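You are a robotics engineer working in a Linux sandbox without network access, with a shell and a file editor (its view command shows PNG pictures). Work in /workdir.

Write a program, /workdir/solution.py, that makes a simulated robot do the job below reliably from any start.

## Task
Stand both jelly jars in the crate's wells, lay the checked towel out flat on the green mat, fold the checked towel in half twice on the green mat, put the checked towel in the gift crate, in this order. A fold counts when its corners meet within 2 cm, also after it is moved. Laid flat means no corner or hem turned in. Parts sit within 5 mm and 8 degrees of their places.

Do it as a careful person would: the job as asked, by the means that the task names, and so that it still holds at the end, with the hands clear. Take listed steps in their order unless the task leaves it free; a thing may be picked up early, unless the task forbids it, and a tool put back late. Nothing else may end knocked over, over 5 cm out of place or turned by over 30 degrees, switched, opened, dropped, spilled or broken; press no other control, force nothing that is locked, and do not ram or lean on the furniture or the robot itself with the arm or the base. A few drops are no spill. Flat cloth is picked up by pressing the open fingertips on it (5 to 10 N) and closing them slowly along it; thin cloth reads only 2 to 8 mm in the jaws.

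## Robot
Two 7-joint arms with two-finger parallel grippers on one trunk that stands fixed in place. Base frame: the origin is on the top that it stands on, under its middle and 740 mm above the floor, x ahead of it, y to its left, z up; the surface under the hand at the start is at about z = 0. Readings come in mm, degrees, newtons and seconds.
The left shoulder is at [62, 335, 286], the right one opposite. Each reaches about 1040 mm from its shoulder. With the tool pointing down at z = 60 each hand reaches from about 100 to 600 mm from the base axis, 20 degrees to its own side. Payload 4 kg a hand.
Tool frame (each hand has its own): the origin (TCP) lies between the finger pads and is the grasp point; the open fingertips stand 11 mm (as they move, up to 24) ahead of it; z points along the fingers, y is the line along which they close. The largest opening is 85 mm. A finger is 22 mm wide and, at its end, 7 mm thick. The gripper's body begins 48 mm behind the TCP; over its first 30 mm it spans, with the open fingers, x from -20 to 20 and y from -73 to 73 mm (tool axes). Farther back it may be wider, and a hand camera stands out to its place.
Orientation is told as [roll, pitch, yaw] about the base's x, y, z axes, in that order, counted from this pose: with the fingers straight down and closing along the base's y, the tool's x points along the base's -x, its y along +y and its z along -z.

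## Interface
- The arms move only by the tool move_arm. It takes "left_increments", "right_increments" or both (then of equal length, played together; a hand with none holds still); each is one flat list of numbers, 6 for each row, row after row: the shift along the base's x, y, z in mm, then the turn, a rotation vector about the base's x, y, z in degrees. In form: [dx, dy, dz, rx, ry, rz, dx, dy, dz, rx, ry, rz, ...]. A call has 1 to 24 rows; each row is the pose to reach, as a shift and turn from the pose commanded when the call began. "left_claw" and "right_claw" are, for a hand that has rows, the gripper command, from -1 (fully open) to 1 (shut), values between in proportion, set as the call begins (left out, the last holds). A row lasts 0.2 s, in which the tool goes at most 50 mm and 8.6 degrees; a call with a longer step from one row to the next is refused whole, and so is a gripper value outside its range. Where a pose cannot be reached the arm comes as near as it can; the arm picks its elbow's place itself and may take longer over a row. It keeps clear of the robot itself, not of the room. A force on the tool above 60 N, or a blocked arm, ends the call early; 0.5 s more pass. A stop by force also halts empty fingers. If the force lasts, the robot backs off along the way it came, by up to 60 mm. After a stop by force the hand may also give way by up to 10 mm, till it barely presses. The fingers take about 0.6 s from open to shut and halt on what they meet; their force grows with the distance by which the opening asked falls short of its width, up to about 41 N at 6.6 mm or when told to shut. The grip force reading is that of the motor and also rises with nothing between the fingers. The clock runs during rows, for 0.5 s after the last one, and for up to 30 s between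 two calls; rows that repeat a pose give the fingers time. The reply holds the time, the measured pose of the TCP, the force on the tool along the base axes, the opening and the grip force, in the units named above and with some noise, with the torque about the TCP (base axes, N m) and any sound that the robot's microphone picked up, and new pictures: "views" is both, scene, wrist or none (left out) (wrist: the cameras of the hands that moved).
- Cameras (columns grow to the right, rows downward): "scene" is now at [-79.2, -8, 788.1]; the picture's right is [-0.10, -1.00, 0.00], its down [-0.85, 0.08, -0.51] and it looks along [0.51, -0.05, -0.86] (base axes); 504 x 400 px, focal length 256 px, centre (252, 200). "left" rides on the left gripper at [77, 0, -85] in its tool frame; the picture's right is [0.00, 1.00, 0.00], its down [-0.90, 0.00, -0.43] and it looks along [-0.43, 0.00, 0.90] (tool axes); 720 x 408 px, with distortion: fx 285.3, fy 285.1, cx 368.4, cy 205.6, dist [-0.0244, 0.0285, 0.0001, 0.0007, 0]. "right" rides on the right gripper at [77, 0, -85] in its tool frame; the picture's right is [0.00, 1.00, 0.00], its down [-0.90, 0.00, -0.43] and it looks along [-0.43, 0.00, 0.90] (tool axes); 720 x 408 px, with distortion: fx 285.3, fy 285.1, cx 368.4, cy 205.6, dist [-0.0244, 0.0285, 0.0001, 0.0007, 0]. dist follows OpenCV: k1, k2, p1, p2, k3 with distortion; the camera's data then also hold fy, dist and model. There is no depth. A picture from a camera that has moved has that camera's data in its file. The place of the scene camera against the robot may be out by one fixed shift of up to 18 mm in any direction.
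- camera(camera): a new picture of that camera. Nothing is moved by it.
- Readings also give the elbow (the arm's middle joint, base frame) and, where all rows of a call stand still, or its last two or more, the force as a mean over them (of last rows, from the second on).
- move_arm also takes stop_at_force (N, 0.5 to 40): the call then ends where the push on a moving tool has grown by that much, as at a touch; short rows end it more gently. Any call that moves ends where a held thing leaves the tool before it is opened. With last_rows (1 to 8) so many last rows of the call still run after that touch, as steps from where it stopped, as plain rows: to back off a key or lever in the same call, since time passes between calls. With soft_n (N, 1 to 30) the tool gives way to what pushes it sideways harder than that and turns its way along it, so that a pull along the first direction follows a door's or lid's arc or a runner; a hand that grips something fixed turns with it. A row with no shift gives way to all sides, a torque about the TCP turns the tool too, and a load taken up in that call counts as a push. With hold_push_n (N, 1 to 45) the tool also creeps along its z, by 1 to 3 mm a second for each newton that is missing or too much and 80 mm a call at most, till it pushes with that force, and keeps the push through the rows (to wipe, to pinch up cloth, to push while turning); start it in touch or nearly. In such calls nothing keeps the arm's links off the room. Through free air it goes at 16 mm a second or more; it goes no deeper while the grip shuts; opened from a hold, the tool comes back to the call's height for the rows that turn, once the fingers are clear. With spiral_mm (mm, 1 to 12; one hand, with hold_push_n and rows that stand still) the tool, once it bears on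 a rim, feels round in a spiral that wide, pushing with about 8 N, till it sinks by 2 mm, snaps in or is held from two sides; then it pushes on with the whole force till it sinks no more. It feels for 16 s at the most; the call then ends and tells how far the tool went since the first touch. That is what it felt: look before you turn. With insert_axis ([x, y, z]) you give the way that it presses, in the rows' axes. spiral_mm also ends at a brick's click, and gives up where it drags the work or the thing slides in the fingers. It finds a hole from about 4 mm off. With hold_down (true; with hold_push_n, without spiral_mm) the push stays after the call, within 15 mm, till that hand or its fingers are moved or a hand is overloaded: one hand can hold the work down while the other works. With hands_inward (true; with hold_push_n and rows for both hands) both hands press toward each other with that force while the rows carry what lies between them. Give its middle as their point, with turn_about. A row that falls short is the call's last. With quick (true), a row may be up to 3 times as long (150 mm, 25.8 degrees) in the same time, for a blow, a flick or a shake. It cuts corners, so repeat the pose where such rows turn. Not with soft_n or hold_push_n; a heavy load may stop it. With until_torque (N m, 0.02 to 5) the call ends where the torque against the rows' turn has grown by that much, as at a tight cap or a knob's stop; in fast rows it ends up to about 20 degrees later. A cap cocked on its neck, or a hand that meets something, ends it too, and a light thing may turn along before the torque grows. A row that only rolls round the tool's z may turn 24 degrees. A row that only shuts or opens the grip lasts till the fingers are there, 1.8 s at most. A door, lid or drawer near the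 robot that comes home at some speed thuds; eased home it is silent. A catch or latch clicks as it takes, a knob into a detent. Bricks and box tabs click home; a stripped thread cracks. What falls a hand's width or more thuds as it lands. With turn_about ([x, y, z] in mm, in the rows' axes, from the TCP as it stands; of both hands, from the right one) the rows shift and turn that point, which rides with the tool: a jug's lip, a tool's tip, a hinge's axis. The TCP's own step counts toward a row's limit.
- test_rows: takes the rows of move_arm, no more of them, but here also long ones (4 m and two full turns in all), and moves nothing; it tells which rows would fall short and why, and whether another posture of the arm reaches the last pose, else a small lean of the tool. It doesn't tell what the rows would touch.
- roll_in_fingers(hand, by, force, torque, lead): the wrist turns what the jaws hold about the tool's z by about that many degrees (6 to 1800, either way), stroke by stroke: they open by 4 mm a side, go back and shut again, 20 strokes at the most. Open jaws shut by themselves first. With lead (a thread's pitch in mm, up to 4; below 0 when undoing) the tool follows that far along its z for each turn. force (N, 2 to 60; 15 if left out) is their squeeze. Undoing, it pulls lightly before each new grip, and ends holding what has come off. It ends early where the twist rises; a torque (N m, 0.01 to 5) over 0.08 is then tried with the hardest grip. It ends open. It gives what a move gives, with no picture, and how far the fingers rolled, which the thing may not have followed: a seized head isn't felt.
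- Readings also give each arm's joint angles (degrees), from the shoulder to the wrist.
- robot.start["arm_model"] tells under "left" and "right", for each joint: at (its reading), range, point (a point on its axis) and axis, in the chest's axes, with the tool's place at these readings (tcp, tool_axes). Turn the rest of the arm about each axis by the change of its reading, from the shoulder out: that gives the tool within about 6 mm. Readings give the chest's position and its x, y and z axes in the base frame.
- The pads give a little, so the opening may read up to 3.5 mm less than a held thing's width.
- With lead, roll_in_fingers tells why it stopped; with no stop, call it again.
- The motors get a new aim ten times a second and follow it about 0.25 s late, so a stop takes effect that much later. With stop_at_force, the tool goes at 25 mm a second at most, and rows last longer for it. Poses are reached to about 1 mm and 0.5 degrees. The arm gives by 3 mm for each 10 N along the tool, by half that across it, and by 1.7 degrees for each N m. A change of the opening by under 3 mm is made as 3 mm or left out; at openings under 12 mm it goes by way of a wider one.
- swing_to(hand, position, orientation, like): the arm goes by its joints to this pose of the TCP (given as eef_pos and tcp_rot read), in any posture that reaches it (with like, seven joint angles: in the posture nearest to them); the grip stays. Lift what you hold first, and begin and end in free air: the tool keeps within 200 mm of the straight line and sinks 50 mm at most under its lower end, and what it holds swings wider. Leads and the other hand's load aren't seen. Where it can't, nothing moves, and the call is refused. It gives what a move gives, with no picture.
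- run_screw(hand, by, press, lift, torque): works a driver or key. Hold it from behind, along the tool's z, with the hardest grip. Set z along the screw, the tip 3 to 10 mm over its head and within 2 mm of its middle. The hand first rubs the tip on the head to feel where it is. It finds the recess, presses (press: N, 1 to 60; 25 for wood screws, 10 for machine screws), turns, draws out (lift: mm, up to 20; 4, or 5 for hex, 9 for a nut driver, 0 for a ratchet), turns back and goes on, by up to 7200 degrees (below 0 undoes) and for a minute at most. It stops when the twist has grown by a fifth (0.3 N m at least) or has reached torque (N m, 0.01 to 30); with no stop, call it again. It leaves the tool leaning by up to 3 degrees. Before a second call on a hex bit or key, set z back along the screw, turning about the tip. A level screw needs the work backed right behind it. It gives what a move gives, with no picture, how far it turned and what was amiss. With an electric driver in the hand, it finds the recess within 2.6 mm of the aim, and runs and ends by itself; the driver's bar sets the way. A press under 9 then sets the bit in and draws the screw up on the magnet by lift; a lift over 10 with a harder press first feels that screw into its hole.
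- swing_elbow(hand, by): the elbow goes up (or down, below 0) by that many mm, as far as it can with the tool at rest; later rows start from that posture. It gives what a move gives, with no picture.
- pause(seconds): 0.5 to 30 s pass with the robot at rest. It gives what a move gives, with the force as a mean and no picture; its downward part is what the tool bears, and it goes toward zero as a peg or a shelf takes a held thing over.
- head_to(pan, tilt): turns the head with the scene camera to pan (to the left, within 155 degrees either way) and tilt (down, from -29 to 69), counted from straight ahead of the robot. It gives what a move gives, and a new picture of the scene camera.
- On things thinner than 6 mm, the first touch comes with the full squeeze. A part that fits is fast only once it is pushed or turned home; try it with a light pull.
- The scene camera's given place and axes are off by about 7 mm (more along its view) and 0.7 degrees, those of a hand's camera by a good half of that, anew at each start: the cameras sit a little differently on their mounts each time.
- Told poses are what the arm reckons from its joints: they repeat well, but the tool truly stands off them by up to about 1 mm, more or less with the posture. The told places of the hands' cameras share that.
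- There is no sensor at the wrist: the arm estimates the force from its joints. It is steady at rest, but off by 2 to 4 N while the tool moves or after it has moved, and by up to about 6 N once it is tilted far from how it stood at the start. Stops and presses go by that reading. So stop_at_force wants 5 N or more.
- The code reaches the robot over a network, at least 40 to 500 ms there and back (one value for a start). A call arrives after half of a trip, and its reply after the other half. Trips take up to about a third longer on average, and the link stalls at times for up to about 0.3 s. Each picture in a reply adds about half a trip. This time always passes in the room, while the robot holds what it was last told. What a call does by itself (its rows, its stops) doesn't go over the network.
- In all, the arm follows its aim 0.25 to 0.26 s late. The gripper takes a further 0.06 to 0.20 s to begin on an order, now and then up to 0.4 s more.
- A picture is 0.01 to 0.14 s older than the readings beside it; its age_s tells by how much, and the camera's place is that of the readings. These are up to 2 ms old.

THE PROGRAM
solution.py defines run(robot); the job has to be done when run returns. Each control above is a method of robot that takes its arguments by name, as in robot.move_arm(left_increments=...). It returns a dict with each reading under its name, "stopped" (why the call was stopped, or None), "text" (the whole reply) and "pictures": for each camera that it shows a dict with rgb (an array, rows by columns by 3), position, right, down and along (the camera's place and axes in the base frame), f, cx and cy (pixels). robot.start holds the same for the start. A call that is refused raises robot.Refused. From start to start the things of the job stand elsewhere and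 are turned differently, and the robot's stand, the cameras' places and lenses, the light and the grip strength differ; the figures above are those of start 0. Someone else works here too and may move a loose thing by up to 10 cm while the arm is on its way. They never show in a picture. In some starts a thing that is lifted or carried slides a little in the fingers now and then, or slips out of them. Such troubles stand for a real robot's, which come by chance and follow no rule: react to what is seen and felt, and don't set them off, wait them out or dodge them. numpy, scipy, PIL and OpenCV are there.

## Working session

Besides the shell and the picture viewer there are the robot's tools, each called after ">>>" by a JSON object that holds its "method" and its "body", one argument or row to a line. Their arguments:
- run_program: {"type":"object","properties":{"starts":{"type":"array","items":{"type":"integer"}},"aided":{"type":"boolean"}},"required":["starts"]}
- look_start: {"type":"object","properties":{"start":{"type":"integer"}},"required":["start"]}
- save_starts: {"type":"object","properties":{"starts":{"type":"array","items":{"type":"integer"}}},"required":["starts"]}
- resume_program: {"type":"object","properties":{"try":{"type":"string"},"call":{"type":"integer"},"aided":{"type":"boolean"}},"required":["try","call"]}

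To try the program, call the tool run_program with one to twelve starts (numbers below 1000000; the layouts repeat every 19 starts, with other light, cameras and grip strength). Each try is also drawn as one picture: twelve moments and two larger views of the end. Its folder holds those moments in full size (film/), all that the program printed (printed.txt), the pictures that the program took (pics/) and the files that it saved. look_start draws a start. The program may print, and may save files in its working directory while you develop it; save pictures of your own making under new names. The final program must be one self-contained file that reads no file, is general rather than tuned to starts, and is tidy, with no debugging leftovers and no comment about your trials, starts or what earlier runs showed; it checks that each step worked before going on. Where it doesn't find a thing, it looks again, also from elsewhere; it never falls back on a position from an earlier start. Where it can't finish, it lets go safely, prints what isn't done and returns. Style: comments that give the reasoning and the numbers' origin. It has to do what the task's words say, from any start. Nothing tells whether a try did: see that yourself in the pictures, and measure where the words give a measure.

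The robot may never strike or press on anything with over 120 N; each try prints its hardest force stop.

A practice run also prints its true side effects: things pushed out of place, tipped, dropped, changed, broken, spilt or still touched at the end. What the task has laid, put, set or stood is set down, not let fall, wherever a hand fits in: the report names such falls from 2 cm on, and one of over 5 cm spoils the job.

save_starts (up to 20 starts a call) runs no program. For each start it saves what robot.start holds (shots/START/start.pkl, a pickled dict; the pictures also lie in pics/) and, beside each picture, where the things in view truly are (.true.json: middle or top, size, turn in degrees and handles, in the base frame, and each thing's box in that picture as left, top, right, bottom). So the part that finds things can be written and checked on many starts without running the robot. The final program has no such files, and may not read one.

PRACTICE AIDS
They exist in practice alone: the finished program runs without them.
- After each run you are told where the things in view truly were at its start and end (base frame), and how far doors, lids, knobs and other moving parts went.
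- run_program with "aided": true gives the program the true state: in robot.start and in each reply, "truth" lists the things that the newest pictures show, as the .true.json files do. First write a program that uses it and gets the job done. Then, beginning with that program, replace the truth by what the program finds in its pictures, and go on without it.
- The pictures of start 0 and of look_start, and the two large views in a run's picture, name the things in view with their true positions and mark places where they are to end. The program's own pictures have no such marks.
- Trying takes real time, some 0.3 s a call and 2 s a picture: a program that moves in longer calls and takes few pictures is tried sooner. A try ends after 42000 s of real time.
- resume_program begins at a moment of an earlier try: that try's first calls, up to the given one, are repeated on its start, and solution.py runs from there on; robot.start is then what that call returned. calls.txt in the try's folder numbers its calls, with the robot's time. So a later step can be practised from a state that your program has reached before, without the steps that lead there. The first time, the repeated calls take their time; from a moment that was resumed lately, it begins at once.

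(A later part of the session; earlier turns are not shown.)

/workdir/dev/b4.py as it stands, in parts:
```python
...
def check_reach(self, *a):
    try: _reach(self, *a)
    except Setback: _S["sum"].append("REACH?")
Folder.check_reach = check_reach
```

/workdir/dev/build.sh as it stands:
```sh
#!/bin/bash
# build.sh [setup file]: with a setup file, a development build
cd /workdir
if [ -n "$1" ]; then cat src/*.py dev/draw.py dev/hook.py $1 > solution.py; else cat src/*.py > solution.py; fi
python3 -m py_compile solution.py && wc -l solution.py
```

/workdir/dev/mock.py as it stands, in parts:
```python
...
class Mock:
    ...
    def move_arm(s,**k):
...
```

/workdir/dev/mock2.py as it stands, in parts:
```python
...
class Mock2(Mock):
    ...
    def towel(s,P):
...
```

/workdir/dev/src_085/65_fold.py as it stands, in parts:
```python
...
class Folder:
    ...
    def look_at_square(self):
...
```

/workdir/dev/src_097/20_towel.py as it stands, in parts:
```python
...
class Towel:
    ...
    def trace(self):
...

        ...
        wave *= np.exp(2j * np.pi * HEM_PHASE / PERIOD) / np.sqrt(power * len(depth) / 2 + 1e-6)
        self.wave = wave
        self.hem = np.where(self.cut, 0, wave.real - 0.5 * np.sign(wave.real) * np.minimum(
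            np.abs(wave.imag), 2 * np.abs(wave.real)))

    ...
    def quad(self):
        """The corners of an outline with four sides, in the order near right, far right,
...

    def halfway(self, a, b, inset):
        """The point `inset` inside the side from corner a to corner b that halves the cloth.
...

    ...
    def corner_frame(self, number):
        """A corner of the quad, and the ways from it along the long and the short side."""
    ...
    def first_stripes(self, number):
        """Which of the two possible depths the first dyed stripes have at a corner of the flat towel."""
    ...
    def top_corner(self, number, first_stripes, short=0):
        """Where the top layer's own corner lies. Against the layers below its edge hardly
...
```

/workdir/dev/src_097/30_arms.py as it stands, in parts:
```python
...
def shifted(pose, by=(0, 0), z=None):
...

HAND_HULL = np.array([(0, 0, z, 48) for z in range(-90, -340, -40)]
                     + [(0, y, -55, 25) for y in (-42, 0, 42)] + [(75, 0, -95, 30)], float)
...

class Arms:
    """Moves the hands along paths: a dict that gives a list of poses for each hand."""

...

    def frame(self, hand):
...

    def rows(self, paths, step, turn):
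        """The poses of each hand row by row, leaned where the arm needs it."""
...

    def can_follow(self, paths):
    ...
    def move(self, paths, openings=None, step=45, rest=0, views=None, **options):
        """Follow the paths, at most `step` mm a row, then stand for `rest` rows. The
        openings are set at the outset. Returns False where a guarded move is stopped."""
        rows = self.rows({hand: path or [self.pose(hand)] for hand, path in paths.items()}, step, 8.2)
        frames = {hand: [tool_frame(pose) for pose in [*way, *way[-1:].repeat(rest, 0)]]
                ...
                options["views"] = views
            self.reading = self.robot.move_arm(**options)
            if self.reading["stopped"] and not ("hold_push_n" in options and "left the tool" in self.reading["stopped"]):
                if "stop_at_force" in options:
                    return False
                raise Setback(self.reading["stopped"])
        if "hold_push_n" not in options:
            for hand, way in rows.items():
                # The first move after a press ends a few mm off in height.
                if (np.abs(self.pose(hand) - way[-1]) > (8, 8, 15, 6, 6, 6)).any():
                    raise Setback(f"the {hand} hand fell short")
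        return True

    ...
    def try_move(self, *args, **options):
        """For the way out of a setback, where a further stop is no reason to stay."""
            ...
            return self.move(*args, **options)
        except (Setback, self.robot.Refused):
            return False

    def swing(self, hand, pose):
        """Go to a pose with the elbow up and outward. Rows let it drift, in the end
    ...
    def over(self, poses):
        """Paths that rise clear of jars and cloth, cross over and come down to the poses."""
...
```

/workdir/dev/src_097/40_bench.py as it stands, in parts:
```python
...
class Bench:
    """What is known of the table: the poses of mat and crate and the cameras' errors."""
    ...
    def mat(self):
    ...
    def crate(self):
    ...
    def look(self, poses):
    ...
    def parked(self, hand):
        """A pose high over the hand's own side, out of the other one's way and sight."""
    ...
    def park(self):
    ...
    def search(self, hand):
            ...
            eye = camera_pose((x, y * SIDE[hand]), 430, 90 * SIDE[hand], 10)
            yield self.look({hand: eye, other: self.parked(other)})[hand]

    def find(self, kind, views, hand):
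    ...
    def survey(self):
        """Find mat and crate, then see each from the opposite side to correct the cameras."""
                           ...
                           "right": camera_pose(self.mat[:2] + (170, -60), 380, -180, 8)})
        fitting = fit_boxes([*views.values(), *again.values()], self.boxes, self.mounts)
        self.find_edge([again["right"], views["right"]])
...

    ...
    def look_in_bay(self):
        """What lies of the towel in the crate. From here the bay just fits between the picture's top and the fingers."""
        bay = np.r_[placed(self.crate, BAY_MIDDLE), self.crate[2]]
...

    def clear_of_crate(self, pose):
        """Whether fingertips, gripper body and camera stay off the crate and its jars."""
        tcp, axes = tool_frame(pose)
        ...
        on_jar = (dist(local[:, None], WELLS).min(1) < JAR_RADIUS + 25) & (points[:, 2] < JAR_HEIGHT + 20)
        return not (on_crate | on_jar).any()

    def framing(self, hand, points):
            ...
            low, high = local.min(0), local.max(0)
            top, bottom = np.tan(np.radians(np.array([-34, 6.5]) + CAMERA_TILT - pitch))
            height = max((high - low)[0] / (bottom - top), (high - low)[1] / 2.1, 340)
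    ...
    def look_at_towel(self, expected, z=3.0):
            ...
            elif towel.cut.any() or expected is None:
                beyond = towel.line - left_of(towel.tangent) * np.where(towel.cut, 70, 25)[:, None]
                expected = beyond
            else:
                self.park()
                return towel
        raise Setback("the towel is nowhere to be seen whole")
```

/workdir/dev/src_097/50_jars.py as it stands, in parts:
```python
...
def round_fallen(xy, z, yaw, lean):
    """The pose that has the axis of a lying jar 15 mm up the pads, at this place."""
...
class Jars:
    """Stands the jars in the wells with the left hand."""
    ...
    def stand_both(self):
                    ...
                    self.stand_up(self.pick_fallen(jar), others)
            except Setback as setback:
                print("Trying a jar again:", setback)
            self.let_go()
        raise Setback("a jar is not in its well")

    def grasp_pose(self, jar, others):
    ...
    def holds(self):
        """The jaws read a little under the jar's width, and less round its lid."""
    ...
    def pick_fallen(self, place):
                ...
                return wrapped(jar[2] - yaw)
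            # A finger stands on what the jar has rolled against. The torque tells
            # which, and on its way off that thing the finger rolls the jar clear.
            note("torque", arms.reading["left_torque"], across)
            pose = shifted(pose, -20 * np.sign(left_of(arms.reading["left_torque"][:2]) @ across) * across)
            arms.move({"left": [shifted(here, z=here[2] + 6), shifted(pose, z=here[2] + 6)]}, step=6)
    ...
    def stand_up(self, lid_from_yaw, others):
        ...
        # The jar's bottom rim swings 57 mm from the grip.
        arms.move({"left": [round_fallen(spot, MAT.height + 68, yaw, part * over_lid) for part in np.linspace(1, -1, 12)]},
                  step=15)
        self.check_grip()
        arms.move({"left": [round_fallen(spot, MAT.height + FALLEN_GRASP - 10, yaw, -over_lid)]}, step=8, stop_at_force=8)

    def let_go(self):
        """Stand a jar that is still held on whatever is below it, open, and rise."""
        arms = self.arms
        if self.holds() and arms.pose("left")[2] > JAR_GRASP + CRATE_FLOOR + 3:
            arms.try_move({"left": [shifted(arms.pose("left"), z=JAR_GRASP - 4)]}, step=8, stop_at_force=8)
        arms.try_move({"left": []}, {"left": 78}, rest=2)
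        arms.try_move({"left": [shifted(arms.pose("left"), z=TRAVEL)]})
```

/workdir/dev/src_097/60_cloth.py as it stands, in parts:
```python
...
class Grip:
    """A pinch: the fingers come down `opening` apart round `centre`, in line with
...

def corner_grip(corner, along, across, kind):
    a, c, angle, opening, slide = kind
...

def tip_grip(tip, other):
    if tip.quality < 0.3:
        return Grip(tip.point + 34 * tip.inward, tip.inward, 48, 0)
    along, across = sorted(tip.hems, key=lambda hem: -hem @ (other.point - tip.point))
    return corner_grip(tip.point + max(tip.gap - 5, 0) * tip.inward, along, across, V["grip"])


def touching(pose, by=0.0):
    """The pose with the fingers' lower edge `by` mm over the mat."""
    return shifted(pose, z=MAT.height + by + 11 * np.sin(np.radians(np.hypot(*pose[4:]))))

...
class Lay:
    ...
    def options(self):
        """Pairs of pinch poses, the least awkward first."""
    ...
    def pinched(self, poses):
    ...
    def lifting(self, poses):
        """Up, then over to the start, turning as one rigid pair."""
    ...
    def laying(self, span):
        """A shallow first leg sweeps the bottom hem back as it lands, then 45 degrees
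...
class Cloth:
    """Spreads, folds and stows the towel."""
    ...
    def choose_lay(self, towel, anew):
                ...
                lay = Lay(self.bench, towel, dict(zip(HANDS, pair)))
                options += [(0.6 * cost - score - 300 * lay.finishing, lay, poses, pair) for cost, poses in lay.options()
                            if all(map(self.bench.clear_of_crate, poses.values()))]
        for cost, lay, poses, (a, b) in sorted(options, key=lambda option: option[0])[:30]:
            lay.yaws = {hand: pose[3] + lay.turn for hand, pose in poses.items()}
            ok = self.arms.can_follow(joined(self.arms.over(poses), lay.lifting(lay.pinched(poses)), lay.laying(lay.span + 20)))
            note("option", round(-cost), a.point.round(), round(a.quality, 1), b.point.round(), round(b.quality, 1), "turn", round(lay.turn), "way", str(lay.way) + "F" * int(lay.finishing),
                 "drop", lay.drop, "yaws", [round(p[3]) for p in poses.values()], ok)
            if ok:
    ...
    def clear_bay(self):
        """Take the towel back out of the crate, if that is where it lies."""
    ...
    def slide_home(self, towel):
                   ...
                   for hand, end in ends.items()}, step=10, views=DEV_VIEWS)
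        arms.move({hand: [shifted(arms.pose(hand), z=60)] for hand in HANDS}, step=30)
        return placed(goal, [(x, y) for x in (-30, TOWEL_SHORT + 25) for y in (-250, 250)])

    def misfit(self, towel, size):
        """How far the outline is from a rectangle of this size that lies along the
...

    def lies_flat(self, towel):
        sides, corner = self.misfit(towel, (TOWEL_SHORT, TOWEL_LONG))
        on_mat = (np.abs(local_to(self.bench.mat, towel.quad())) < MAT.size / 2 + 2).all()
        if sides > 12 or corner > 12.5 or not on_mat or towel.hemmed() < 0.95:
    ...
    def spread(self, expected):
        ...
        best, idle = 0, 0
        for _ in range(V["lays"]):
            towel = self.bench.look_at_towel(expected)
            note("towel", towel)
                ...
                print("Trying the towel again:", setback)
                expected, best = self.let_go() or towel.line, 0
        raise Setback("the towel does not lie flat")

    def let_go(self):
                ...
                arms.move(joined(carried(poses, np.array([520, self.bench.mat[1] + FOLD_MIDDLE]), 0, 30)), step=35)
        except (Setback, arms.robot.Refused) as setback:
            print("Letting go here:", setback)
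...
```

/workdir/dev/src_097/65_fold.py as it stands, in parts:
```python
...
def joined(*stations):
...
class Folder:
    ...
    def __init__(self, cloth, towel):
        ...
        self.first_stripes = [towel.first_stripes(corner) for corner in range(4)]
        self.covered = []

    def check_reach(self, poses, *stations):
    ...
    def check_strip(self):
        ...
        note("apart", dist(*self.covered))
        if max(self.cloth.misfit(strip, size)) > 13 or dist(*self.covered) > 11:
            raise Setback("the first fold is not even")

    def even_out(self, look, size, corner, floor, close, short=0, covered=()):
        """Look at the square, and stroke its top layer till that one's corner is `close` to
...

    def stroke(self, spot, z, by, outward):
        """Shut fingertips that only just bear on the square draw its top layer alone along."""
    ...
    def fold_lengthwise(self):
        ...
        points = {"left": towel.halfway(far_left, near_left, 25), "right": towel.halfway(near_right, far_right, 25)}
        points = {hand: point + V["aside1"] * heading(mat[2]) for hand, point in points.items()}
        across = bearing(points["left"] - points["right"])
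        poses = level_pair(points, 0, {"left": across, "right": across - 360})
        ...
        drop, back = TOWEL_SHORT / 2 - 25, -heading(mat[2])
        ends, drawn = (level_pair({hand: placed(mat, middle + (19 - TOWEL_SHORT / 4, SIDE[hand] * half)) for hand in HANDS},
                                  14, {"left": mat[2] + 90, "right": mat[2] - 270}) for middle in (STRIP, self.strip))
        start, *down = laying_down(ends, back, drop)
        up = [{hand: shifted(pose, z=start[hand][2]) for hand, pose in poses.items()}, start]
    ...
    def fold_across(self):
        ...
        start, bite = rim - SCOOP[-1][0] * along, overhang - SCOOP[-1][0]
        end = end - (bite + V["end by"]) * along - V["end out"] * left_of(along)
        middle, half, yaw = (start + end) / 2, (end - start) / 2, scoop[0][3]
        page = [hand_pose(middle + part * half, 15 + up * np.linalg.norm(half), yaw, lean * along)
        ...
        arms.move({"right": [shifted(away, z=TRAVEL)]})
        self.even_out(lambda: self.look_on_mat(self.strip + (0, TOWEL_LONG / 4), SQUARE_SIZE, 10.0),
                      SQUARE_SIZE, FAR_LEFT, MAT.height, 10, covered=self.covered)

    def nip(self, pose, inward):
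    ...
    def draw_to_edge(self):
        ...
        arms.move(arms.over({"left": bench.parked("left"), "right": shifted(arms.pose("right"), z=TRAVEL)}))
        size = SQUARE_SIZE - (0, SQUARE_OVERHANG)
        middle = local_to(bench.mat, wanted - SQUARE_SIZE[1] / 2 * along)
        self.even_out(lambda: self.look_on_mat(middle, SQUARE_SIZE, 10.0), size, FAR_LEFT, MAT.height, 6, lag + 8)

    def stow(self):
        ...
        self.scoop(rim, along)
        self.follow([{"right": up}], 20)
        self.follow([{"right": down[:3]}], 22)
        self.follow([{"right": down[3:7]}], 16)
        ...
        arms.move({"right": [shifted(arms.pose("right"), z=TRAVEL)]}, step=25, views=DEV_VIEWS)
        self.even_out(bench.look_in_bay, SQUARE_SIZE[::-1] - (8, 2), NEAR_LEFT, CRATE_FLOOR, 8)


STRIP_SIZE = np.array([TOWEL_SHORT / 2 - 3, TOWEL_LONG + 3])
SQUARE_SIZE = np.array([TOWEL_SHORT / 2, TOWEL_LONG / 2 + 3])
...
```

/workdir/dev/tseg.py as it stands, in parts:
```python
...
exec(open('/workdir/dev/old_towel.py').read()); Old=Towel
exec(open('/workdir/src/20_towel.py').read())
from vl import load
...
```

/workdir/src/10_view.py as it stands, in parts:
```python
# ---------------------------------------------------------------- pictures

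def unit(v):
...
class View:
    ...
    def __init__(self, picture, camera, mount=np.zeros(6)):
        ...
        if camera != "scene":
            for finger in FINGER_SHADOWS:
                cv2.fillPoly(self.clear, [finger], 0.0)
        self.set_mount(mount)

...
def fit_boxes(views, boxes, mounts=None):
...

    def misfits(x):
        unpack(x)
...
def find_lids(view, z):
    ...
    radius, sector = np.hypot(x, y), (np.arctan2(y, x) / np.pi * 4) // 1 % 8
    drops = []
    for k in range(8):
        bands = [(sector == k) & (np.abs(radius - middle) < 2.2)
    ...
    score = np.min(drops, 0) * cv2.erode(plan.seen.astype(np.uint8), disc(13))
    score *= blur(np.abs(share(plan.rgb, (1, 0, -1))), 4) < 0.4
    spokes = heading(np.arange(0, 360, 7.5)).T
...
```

```bash
cd /workdir; cp -r src dev/src_098; rm src/15_kinds.py; cat > src/00_head.py <<'E'
"""Stand two jars in the crate's wells, spread the towel on the mat, fold it twice
and lay it in the crate. Lengths are in mm, angles in degrees, all in the base frame.

Everything is found with the hand cameras, and each step is looked at before the next."""

import itertools

import cv2
import numpy as np
from scipy import ndimage
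from scipy.optimize import least_squares
from scipy.spatial.transform import Rotation


class Setback(Exception):
    """A step did not come off; the message says what was seen or felt."""


class Box:
    """A kind of rectangular thing: its size, and the mix of red, green and blue in
    which it stands out from the grey table by at least twice `contrast`."""

    def __init__(self, size, height, mix, contrast):
        self.size, self.height, self.mix, self.contrast = np.array(size), height, mix, contrast


# ---------------------------------------------------------------- the robot, from its description

HANDS = ("left", "right")
SIDE = {"left": 1, "right": -1}
SHOULDERS = {hand: np.array([62.0, 335 * SIDE[hand], 286]) for hand in HANDS}
FINGERS_DOWN = np.diag([-1.0, 1, -1])
OPEN = 85.0
FINGER = 23.0  # from the TCP to the shut fingertips
WRIST = 310.0  # from the TCP back to the wrist, by the arm model
NEAREST, FARTHEST = 272.0, 700.0  # from shoulder to wrist, within the elbow's range
CAMERA, CAMERA_TILT = np.array([77.0, 0, -85]), 25.5
WORK_AREA = ((0, -750), (800, 600))  # the corners of what the two hands reach
# Forearm, gripper body and camera as balls: x, y, z in the tool frame, and radius.
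HAND_HULL = np.array([(0, 0, z, 48) for z in range(-90, -340, -40)]
                     + [(0, y, -55, 25) for y in (-42, 0, 42)] + [(75, 0, -95, 30)], float)
# Joint angles that have the elbow up and outward, far from every joint's limit.
ELBOW_OUT = {"left": [-10, 25, -45, 90, 18, 75, 55], "right": [-45, 25, -50, 90, 22, 75, 55]}
# The pixels of a hand camera that the open fingers cover.
FINGERS_IN_PICTURE = np.array([
    (232, 242), (278, 242), (278, 305), (232, 400), (505, 400), (452, 305), (452, 242), (498, 242),
    (545, 305), (600, 322), (720, 385), (720, 408), (0, 408), (0, 385), (130, 322), (185, 305)])

# ---------------------------------------------------------------- the things, as measured

MAT = Box((390.0, 540.0), 2.0, (-0.6, 1, -0.4), 0.1)
CRATE = Box((347.0, 208.0), 40.0, (1, 0, -1), 0.3)
CRATE_FLOOR = 5.0
WELLS = np.array([(136.5, -67), (136.5, 67)])  # in the crate's own frame, like the towel's bay
BAY_MIDDLE, BAY_SIZE = np.array([-34.0, 0]), np.array([267.0, 196])

JAR_RADIUS, JAR_HEIGHT = 28.0, 82.0
LABEL_RADIUS, LID_RADIUS = 21.0, 25.5
JELLY_MIDDLE = 31.0  # above the jar's bottom

TOWEL_LONG, TOWEL_SHORT = 436.0, 297.0
PERIOD = 36.0  # of the checks: one dyed stripe and one white
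HEM_PHASE = 13.7  # from a hem to the middle of a stripe: the mean of STRIPE_DEPTHS and the blur
# The checks are centred on the towel, which tells how far from each hem a stripe's middle lies.
STRIPE_DEPTHS = np.array([TOWEL_LONG, TOWEL_SHORT]) / 2 % PERIOD + PERIOD / 4
# Folded, give or take the few mm by which a crease bulges or a layer leads.
STRIP_SIZE = np.array([TOWEL_SHORT / 2 - 3, TOWEL_LONG + 3])
SQUARE_SIZE = np.array([TOWEL_SHORT / 2, TOWEL_LONG / 2 + 3])
NEAR_RIGHT, FAR_RIGHT, FAR_LEFT, NEAR_LEFT = range(4)

# ---------------------------------------------------------------- the plan

TRAVEL = 140.0  # at this height the fingertips pass well over a jar
JAR_GRASP = JAR_HEIGHT / 2
FALLEN_GRASP = 49.0  # a lying jar is held nearer its lid, so that it swings upright by itself
JAR_SLIDE = 30.0  # room for a jar to slide down in the fingers

PRESS = 7  # N, in the middle of the 5 to 10 N that picking up cloth takes
TAUT = 7  # N, just above what the force reading drifts by
FOLD_MIDDLE = 8.0  # across the mat: the flat towel's middle, about as far from either arm's foot
CORNERS_MEET = 15  # of the 20 allowed, the rest is for the layers' thickness and the cameras' error
PATIENCE, ONE_ROUND = 1800, 500  # s: for the whole job, and for spreading, folding and stowing once

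# The strip is laid here on the mat, where both wrists have room, and then drawn to the right.
STRIP = np.array([110.0, -37])
# How far cloth is to stand out over the table's edge: about a pad's length. More than 35 droops so
# far that it curls up on the rising finger, and letting go draws the square out by a few mm more.
OVERHANG, SQUARE_OVERHANG = 26.0, 22.0
NIP = 29.0  # from the square's crease to the inner finger: enough to push four layers up
# Fingertip heights for stroking, ever lower: from just grazing four layers to bearing on them.
STROKE_HEIGHTS = (5.9, 5.3, 4.7)

# Leaning this far with this opening, the upper finger and the gripper body clear the table's edge.
SCOOP_OPENING, SCOOP_LEAN = 66.0, 52.0
# The lower fingertip's way round the drooping cloth and up the table's side: (out from the edge, z).
SCOOP = ((46, 10), (40, -26), (2.5, -36), (2.5, 4))
# An arc that is flatter than a half circle, so that it never pulls at the lower half:
# (along and up, in half spans from the middle, and the lean that keeps the jaws in line with the cloth).
PAGE_TURN = ((-0.93, 0.24, -42), (-0.58, 0.63, -24), (0, 0.78, 0), (0.45, 0.68, 16), (0.72, 0.5, 26),
             (0.92, 0.24, 34), (0.98, 0.09, 38), (1, 0, 38))
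# The square is peeled off the mat without dragging: (in from the table's edge, z, lean).
PEEL = ((4, 40, -42), (50, 125, -20), (130, 195, 0), (160, 280, 0))
# Its hems brush over the crate's near wall, which turns them all one way, and it is
# laid along the bay without slack: (along the crate from its middle, z, lean).
INTO_BAY = ((-150, 280, 20), (-205, 255, 25), (-205, 214, 25), (-130, 200, 28), (-75, 165, 30),
            (-40, 115, 30), (-12, 70, 30), (30, 50, 30), (41, 22, 15))


E
python3 - <<'E'
def edit(path, *pairs):
    s=open(path).read()
    for a,b in pairs:
        assert s.count(a)==1,(path,a,s.count(a))
        s=s.replace(a,b)
    open(path,'w').write(s)
import re
def strip_notes(path):
    s=open(path).read()
    s=re.sub(r'\n +note\("option".*?\n.*?ok\)','',s)
    s=re.sub(r'\n +note\("quad".*?\n.*?3\)\)','',s)
    s=re.sub(r'\n +(if anew: )?note\(.*','',s)
    s=re.sub(r',\s+views=DEV_(VIEWS|SCENE)( if opening == 0 else None)?','',s)
    open(path,'w').write(s)
for f in ('40_bench','50_jars','60_cloth','65_fold'): strip_notes(f'src/{f}.py')

edit('src/10_view.py',
 ("""            for finger in FINGER_SHADOWS:
                cv2.fillPoly(self.clear, [finger], 0.0)
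""","""            cv2.fillPoly(self.clear, [FINGERS_IN_PICTURE], 0.0)
"""),
 ("# ---------------------------------------------------------------- pictures\n","# ---------------------------------------------------------------- geometry and pictures\n"),
 ("    score *= blur(np.abs(share","    # Only where the middle is white.\n    score *= blur(np.abs(share"),
 ("    drops = []\n","    # Blue drops from the label outward in each of eight sectors, at the ring or beyond it.\n    drops = []\n"))

edit('src/20_towel.py',
 ("        self.wave = wave\n",""),
 ("    def halfway(self, a, b, inset):",'''    def misfit(self, size):
        """How far the outline is from a rectangle of this size that lies along the
        mat's sides: the worst error of a side, and the most that a corner lacks."""
        corners = self.quad()
        sides = dist(corners, np.roll(corners, -1, 0))
        return np.abs(sides - np.tile(size, 2)).max(), max(dist(self.line, corner).min() for corner in corners)

    def halfway(self, a, b, inset):'''))

s=open('src/30_arms.py').read()
a=s.index('HAND_HULL = np'); b=s.index('class Arms')
open('src/30_arms.py','w').write(s[:a]+s[b:])
edit('src/30_arms.py',
 ("""    def rows(self, paths""","""    def time_left(self):
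        return PATIENCE - (self.reading["time"] - self.robot.start["time"])

    def rows(self, paths"""),
 ("""            self.reading = self.robot.move_arm(**options)
            if self.reading["stopped"] and not ("hold_push_n" in options and "left the tool" in self.reading["stopped"]):
                if "stop_at_force" in options:
                    return False
                raise Setback(self.reading["stopped"])
""","""            try:
                self.reading = self.robot.move_arm(**options)
            except self.robot.Refused as refusal:
                raise Setback(refusal) from refusal
            stopped = self.reading["stopped"]
            # Fingertips that slide on cloth are told that it has left them; that is no mishap.
            if stopped and not ("hold_push_n" in options and "left the tool" in stopped):
                if "stop_at_force" in options:
                    return False
                raise Setback(stopped)
"""),
 ("        except (Setback, self.robot.Refused):\n            return False\n\n    def swing","        except Setback:\n            return False\n\n    def swing"),
 ("        rows = self.rows({hand: path or","        # A row may turn by 8.6 degrees, and a call may have 24 rows.\n        rows = self.rows({hand: path or"))

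edit('src/40_bench.py',
 ("""            yield self.look({hand: eye, other: self.parked(other)})[hand]
""","""            self.arms.swing(other, self.parked(other))
            self.arms.swing(hand, eye)
            yield self.look({hand: eye})[hand]
"""),
 ("        fitting = fit_boxes([*views","        fit_boxes([*views"),
 ('''    def clear_of_crate(self, pose):
        """Whether fingertips, gripper body and camera stay off the crate and its jars."""''',
  '''    def off_walls(self, xy):
        """How far a point, inside the bay or outside the crate, is from the nearest wall."""
        local = local_to(self.crate, xy)
        return max((np.abs(local) - CRATE.size / 2).max(), (BAY_SIZE / 2 - np.abs(local - BAY_MIDDLE)).min())

    def has_room(self, pose):
        """Whether both fingertips come down on the table, and they, the gripper
        body and the camera stay off the crate and its jars."""'''),
 ("        return not (on_crate | on_jar).any()","        return not (on_crate | on_jar).any() and local_to(self.mat, pose[:2])[1] > self.edge + 35"),
 ("""                beyond = towel.line - left_of(towel.tangent) * np.where(towel.cut, 70, 25)[:, None]
                expected = beyond
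""","""                expected = towel.line - left_of(towel.tangent) * np.where(towel.cut, 70, 25)[:, None]
"""),
 ("            top, bottom = np.tan","            # The picture's top is 34 degrees off its centre, the fingertips 6.5.\n            top, bottom = np.tan"))

edit('src/50_jars.py',
 ("""            # A finger stands on what the jar has rolled against. The torque tells
            # which, and on its way off that thing the finger rolls the jar clear.
            pose = shifted(pose, -20 * np.sign(left_of(arms.reading["left_torque"][:2]) @ across) * across)
""","""            # A finger stands on what the jar has rolled against, and on its way off that
            # thing it rolls the jar clear. There is free table 80 mm from the crate's walls.
            pose = shifted(pose, min(20 * across, -20 * across,
                                     key=lambda step: abs(self.bench.off_walls(point + step) - 80)))
"""),
 ("""                print("Trying a jar again:", setback)
            self.let_go()
""","""                print("Trying a jar again:", setback)
                self.set_down()
            self.let_go()
"""),
 ('''    def let_go(self):
        """Stand a jar that is still held on whatever is below it, open, and rise."""
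        arms = self.arms
        if self.holds() and arms.pose("left")[2] > JAR_GRASP + CRATE_FLOOR + 3:
            arms.try_move({"left": [shifted(arms.pose("left"), z=JAR_GRASP - 4)]}, step=8, stop_at_force=8)
''','''    def set_down(self):
        """Lower a jar that is still held until it bears on whatever is below it."""
        if self.holds():
            self.arms.try_move({"left": [shifted(self.arms.pose("left"), z=5)]}, step=8, stop_at_force=8)

    def let_go(self):
        arms = self.arms
'''))

s=open('src/60_cloth.py').read()
a=s.index('def corner_grip'); b=s.index('def touching')
s=s[:a]+'''def tip_grip(tip, other):
    """A corner is pinched across the hem that runs to the other hand, with the outer finger
    just on that hem and a finger's width from the other one. A mere fold is pinched well inside."""
    if tip.quality < 0.3:
        return Grip(tip.point + 34 * tip.inward, tip.inward, 48, 0)
    along, across = sorted(tip.hems, key=lambda hem: -hem @ (other.point - tip.point))
    return Grip(tip.point + max(tip.gap - 5, 0) * tip.inward + 18 * along + 35 * across, across, 50)


'''+s[b:]
a=s.index('    def misfit'); b=s.index('    def lies_flat')
s=s[:a]+s[b:]
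s=s.replace('clear_of_crate','has_room')
open('src/60_cloth.py','w').write(s)
edit('src/60_cloth.py',
 ("""            ok = self.arms.can_follow(joined(self.arms.over(poses), lay.lifting(lay.pinched(poses)), lay.laying(lay.span + 20)))
            if ok:
""","""            if self.arms.can_follow(joined(self.arms.over(poses), lay.lifting(lay.pinched(poses)),
                                           lay.laying(lay.span + 20))):
"""),
 ("        for cost, lay, poses, (a, b) in sorted","        for _, lay, poses, (a, b) in sorted"),
 ("""                options += [(0.6 * cost - score - 300 * lay.finishing, lay, poses, pair) for cost, poses in lay.options()
                            if all(map(self.bench.has_room, poses.values()))]""",
  """                options += [(0.6 * cost - score - 300 * lay.finishing, lay, poses, pair)
                            for cost, poses in lay.options() if all(map(self.bench.has_room, poses.values()))]"""),
 ("self.misfit(towel, (TOWEL_SHORT, TOWEL_LONG))","towel.misfit((TOWEL_SHORT, TOWEL_LONG))"),
 ("    def lies_flat(self, towel):\n",'    def lies_flat(self, towel):\n        """The limits leave room for the rounding of a corner in the picture, but not for a turned-in hem."""\n'),
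 ('        for _ in range(V["lays"]):\n',"        while True:\n"),
 ("""                return towel
            best, idle =""","""                return towel
            if self.arms.time_left() < 0:
                raise Setback("the towel does not lie flat")
            best, idle ="""),
 ("""                expected, best = self.let_go() or towel.line, 0
        raise Setback("the towel does not lie flat")
""","""                expected, best = self.let_go() or towel.line, 0
"""),
 ("""        arms.move({hand: [shifted(arms.pose(hand), z=60)] for hand in HANDS}, step=30)
        return placed(goal""","""        arms.try_move({hand: [shifted(arms.pose(hand), z=60)] for hand in HANDS}, step=30)
        return placed(goal"""),
 ("        except (Setback, arms.robot.Refused) as setback:","        except Setback as setback:"))

s=open('src/65_fold.py').read()
s=s[:s.index('STRIP_SIZE = np.array')]
a=s.index('    def even_out'); b=s.index('    def stroke')
s=s[:a]+'''    def look_at_square(self, middle, overhang):
        square = self.look_on_mat(middle, SQUARE_SIZE, 10.0)
        if max(square.misfit(SQUARE_SIZE - (0, overhang))) > 24:
            raise Setback("the square is out of shape")
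        return square

    def look_at_stowed(self):
        """A crease that has been held stays puckered, so only the overall size is asked for."""
        square = self.bench.look_in_bay()
        if square.area > 0.78 * SQUARE_SIZE.prod():
            size = np.sort(cv2.minAreaRect(np.float32(square.line))[1])
            if np.abs(size - SQUARE_SIZE).max() < 30 and dist(square.line, square.quad()[NEAR_LEFT]).min() < 24:
                return square
        raise Setback("the square does not lie flat in the crate")

    def even_out(self, look, close, short=0, covered=(), in_crate=False):
        """Look at the square, and stroke its top layer till that one's corner is `close` to
        the others: the outermost, and any that were seen before they were `covered`."""
        corner, floor = (NEAR_LEFT, CRATE_FLOOR) if in_crate else (FAR_LEFT, MAT.height)
        lower = None
        for height in (*STROKE_HEIGHTS, None):
            square = self.towel = look()
            outer, ways = square.corner_frame(corner)
            # What the top layer lacks goes half into the square's length.
            short = max(short, 2 * (np.ptp(square.line @ ways[0]) - SQUARE_SIZE[1]))
            top = square.top_corner(corner, self.first_stripes[NEAR_RIGHT], short)
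            # A stroke may draw the second layer out too. The mat keeps the
            # lowest ones where they were first seen, but on wood they slide along.
            if lower is None or in_crate:
                lower = [outer + (2, 2) @ ways, *covered]
            off = np.mean(lower, 0) - top
            if in_crate and abs(off @ ways[1]) > 13:
                # Sideways the two upper layers slide as one, and a stroke would only hide the second.
                raise Setback("the square's layers have slid apart")
            if height is None or np.linalg.norm(off) < close:
                break
            self.stroke(top + (30, 45) @ ways, floor + height, off, -ways[0])
            short = (top - outer) @ ways[0] / 2
        corners = np.array([top, outer, *lower])
        apart = dist(corners[:, None], corners).max()
        if apart > CORNERS_MEET:
            raise Setback(f"the square's corners are {apart:.0f} mm apart")

'''+s[b:]
open('src/65_fold.py','w').write(s)
edit('src/65_fold.py',
 ("self.cloth.misfit(strip, size)","strip.misfit(size)"),
 ("""        points = {hand: point + V["aside1"] * heading(mat[2]) for hand, point in points.items()}
""","""        # The half that ends on top has the longer way round the crease.
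        points = {hand: point + 3 * heading(mat[2]) for hand, point in points.items()}
"""),
 ("""        end = end - (bite + V["end by"]) * along - V["end out"] * left_of(along)
""","""        # Let go, the held end straightens by 5 mm and falls 6 mm towards the first crease.
        end = end - (bite + 5) * along - 6 * left_of(along)
"""),
 ("""        self.even_out(lambda: self.look_on_mat(self.strip + (0, TOWEL_LONG / 4), SQUARE_SIZE, 10.0),
                      SQUARE_SIZE, FAR_LEFT, MAT.height, 10, covered=self.covered)
""","""        self.even_out(lambda: self.look_at_square(self.strip + (0, TOWEL_LONG / 4), 0), 10, covered=self.covered)
"""),
 ("        size = SQUARE_SIZE - (0, SQUARE_OVERHANG)\n",""),
 ("self.even_out(lambda: self.look_on_mat(middle, SQUARE_SIZE, 10.0), size, FAR_LEFT, MAT.height, 6, lag + 8)","self.even_out(lambda: self.look_at_square(middle, SQUARE_OVERHANG), 6, lag + 8)"),
 ("self.even_out(bench.look_in_bay, SQUARE_SIZE[::-1] - (8, 2), NEAR_LEFT, CRATE_FLOOR, 8)","self.even_out(self.look_at_stowed, 8, in_crate=True)"))
E
cat > src/70_run.py <<'E'
# ---------------------------------------------------------------- the job

def fold_into_crate(cloth):
    """Spread, fold and stow the towel; whatever does not come off is begun anew from wherever it then lies."""
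    bench = cloth.bench
    # The first look takes in the table beyond the mat; if the towel is not there, it is searched for.
    expected = placed(bench.mat, [(x, y) for x in (110, 460) for y in (-250, 130)])
    while True:
        folder = Folder(cloth, cloth.spread(expected))
        print("The towel lies flat on the mat.")
        try:
            folder.fold_lengthwise()
            folder.fold_across()
            print("It is folded twice.")
            folder.draw_to_edge()
            folder.stow()
            return
        except Setback as setback:
            if bench.arms.time_left() < ONE_ROUND:
                raise
            print("Beginning the towel again:", setback)
            expected = cloth.let_go()
            if expected is None and folder.lifted:
                expected = cloth.clear_bay()
            if expected is None:
                expected = folder.towel.line


def run(robot):
    bench = Bench(Arms(robot))
    jars, cloth = Jars(bench), Cloth(bench)
    undone = "the jars and the towel"
    try:
        bench.survey()
        jars.stand_both()
        print("Both jars stand in their wells.")
        undone = "the towel"
        fold_into_crate(cloth)
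        print("It lies in the crate.")
        undone = "the jars"
        bench.park()
        jars.stand_both()  # a last look, which mends whatever has happened to them since
    except Setback as setback:
        print(f"Not done: {undone}, as {setback}.")
    cloth.let_go()
E
python3 - <<'E'
s=open('/workdir/src/65_fold.py').read()
s=s.replace("        self.covered = []\n","        self.covered, self.lifted = [], False\n")
s=s.replace("""        self.follow([{"right": up}], 20)
""","""        self.lifted = True
        self.follow([{"right": up}], 20)
""")
open('/workdir/src/65_fold.py','w').write(s)
E
dev/build.sh; grep -n "note(\|DEV_\|V\[" solution.py; python3 -m pyflakes solution.py 2>&1 | head; awk 'length>120{print FILENAME": "FNR": "length}' src/*.py; cat dev/mock2.py | head -60
```

```text
1993 solution.py
python3.13: No module named pyflakes
src/40_bench.py: 99: 121
src/50_jars.py: 205: 123
src/50_jars.py: 208: 122
src/65_fold.py: 155: 124
import sys; sys.path.insert(0,'/workdir/dev'); from mock import *
import cv2
def rot(a): a=np.radians(a); return np.array([[np.cos(a),-np.sin(a)],[np.sin(a),np.cos(a)]])
class Mock2(Mock):
    def __init__(s,k,script):
        super().__init__(k); T=s.start['truth']
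        s.M=np.array([t for t in T if 'mat' in t['name']][0]['top'][:2]); s.C=s.M+[18,405]
        s.J=[np.array([*t['centre'][:2],82.]) for t in T if 'jar' in t['name']]; s.held=None
        s.heap=np.array([t for t in T if 'towel' in t['name']][0]['corners'])[:,:2]; s.script=script; s.stage=0; s.cloth=False
        s.hook=Mock2.after
    def towel(s,P):
        if s.stage==0:
            m=np.array([cv2.pointPolygonTest(s.heap.astype(np.float32),(0,0),False)]); img=np.zeros((400,400),np.uint8)
            cv2.fillPoly(img,[((s.heap+[0,800])/3).astype(np.int32)],1); i=np.clip(((P+[0,800])/3).astype(int),0,399)
            return img[i[...,1],i[...,0]]>0,P@rot(33)
        c,a,size=s.script[min(s.stage,len(s.script))-1]; L=(P-s.M-c)@rot(a)+np.array(size)/2
        return ((L>0)&(L<size)).all(-1),np.minimum(L,size-L)
    def render(s,st,h):
        p=dict(s.start['pictures'][h])
        if h=='scene': return p
        R=Rot.from_euler('xyz',st[h+'_tcp_rot'],degrees=True).as_matrix()@R0
        p['position']=np.array(st[h+'_eef_pos'])+R@[77,0,-85]
        for k,v in(('right',[0,1,0]),('down',[-.9026,0,-.4305]),('along',[-.4305,0,.9026])): p[k]=R@v
        p['dist']=[0]*5; u,v=np.meshgrid(np.arange(720),np.arange(408))
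        ray=((u-p['cx'])/p['f'])[...,None]*p['right']+((v-p['cy'])/p['fy'])[...,None]*p['down']+p['along']
        at=lambda z:p['position'][:2]+ray[...,:2]*((z-p['position'][2])/np.minimum(ray[...,2:],-.01))
        im=np.zeros((408,720,3))+130; im[at(0)[...,1]<s.M[1]-300]=(150,110,70)
        im[(np.abs(at(2)-s.M)<[195,270]).all(-1)]=(100,135,85)
        im[(np.abs(at(40)-s.C)<[173.5,104]).all(-1)]=(220,160,95)
        m,L=s.towel(at(3)); d=((L-22.7)%36<18).sum(-1)
        im[m]=np.array([(245,230,200),(245,190,140),(240,140,50)])[d[m]]
        for j in s.J:
            r=np.linalg.norm(at(j[2])-j[:2],axis=-1); im[r<25.5]=(200,150,50); im[r<21]=(245,240,230)
        p['rgb']=cv2.GaussianBlur(im,(0,0),.7).astype(np.uint8); return p
    def after(s,st,k):
        st['stopped']=None
        for h in('left','right'):
            if h+'_increments' not in k: continue
            P=np.array(st[h+'_eef_pos'])
            if k.get(h+'_claw')==1:
                near=[j for j in s.J if np.linalg.norm(j[:2]-P[:2])<10]
                if near: s.held=near[0]; st[h+'_grip_width']=55.7
                else: s.cloth=True; st[h+'_grip_width']=6.0
            elif h+'_claw' in k:
                if s.held is not None: s.held[2]=87; s.held=None
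                if s.cloth: s.cloth=False; s.stage+=1
            if h=='left' and s.held is not None: s.held[:]=P+[0,0,18]
        if k.get('stop_at_force')==6: st['stopped']='touch'; st['right_eef_pos']=list(np.array(st['right_eef_pos'])-[0,12,0])
        if abs(k.get('left_claw',0)-.53)<.01 and 'hold_push_n' not in k: s.stage+=1
        if k.get('views') in('wrist','both'): st['pictures']={h:s.render(st,h) for h in('left','right') if h+'_increments' in k}
    def camera(s,camera):
        st=dict(s.st); st['pictures']={camera:s.render(st,camera)}; return st
    def test_rows(s,**k):
        for h in('left','right'):
            if h+'_increments' not in k: continue
            rows=np.array(k[h+'_increments']).reshape(-1,6); assert len(rows)<=24
        return {'text':'every row is in reach'}
if __name__=='__main__':
    for k in map(int,sys.argv[1:]):
        m=load(); F=(297,436)
```

```bash
cd /workdir; python3 - <<'E'
def edit(path, *pairs):
    s=open(path).read()
    for a,b in pairs:
        assert s.count(a)==1,(path,a,s.count(a))
        s=s.replace(a,b)
    open(path,'w').write(s)
edit('src/40_bench.py',('''"""What lies of the towel in the crate. From here the bay just fits between the picture's top and the fingers."""''','''"""The towel in the crate. From here the bay just fits between the picture's top and the fingers."""'''))
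edit('src/50_jars.py',
("""        arms.move({"left": [round_fallen(spot, MAT.height + 68, yaw, part * over_lid) for part in np.linspace(1, -1, 12)]},
                  step=15)
""","""        swing = [round_fallen(spot, MAT.height + 68, yaw, part * over_lid) for part in np.linspace(1, -1, 12)]
        arms.move({"left": swing}, step=15)
"""),
("""        arms.move({"left": [round_fallen(spot, MAT.height + FALLEN_GRASP - 10, yaw, -over_lid)]}, step=8, stop_at_force=8)
""","""        standing = round_fallen(spot, MAT.height + FALLEN_GRASP - 10, yaw, -over_lid)
        arms.move({"left": [standing]}, step=8, stop_at_force=8)
"""))
edit('src/65_fold.py',
("""        ends, drawn = (level_pair({hand: placed(mat, middle + (19 - TOWEL_SHORT / 4, SIDE[hand] * half)) for hand in HANDS},
                                  14, {"left": mat[2] + 90, "right": mat[2] - 270}) for middle in (STRIP, self.strip))
""","""        spots = {hand: (19 - TOWEL_SHORT / 4, SIDE[hand] * half) for hand in HANDS}
        ends, drawn = (level_pair({hand: placed(mat, middle + spots[hand]) for hand in HANDS}, 14,
                                  {"left": mat[2] + 90, "right": mat[2] - 270}) for middle in (STRIP, self.strip))
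"""))
E
dev/build.sh; tail -12 dev/mock2.py; timeout 500 python3 dev/mock2.py 0 2>&1 | tail -20
```

```text
1995 solution.py
        st=dict(s.st); st['pictures']={camera:s.render(st,camera)}; return st
    def test_rows(s,**k):
        for h in('left','right'):
            if h+'_increments' not in k: continue
            rows=np.array(k[h+'_increments']).reshape(-1,6); assert len(rows)<=24
        return {'text':'every row is in reach'}
if __name__=='__main__':
    for k in map(int,sys.argv[1:]):
        m=load(); F=(297,436)
        r=Mock2(k,[((110,20),85,F),((160,0),3,F),((60,10),-3,F),((24,10),2,F),((95,-105),0,(148,436)),((95,4),0,(148,218)),((95,-222),0,(148,218)),((-16,405),90,(148,218))])
        r.script[2]=((60,10),-3,F); del r.script[2]
        m.run(r); print(os.getcwd())
Both jars stand in their wells.
The towel lies flat on the mat.
It is folded twice.
It lies in the crate.
/tmp/tmpmq6luoie
```

```bash
cd /workdir; dev/build.sh dev/j1.py
```

```text
2116 solution.py
```

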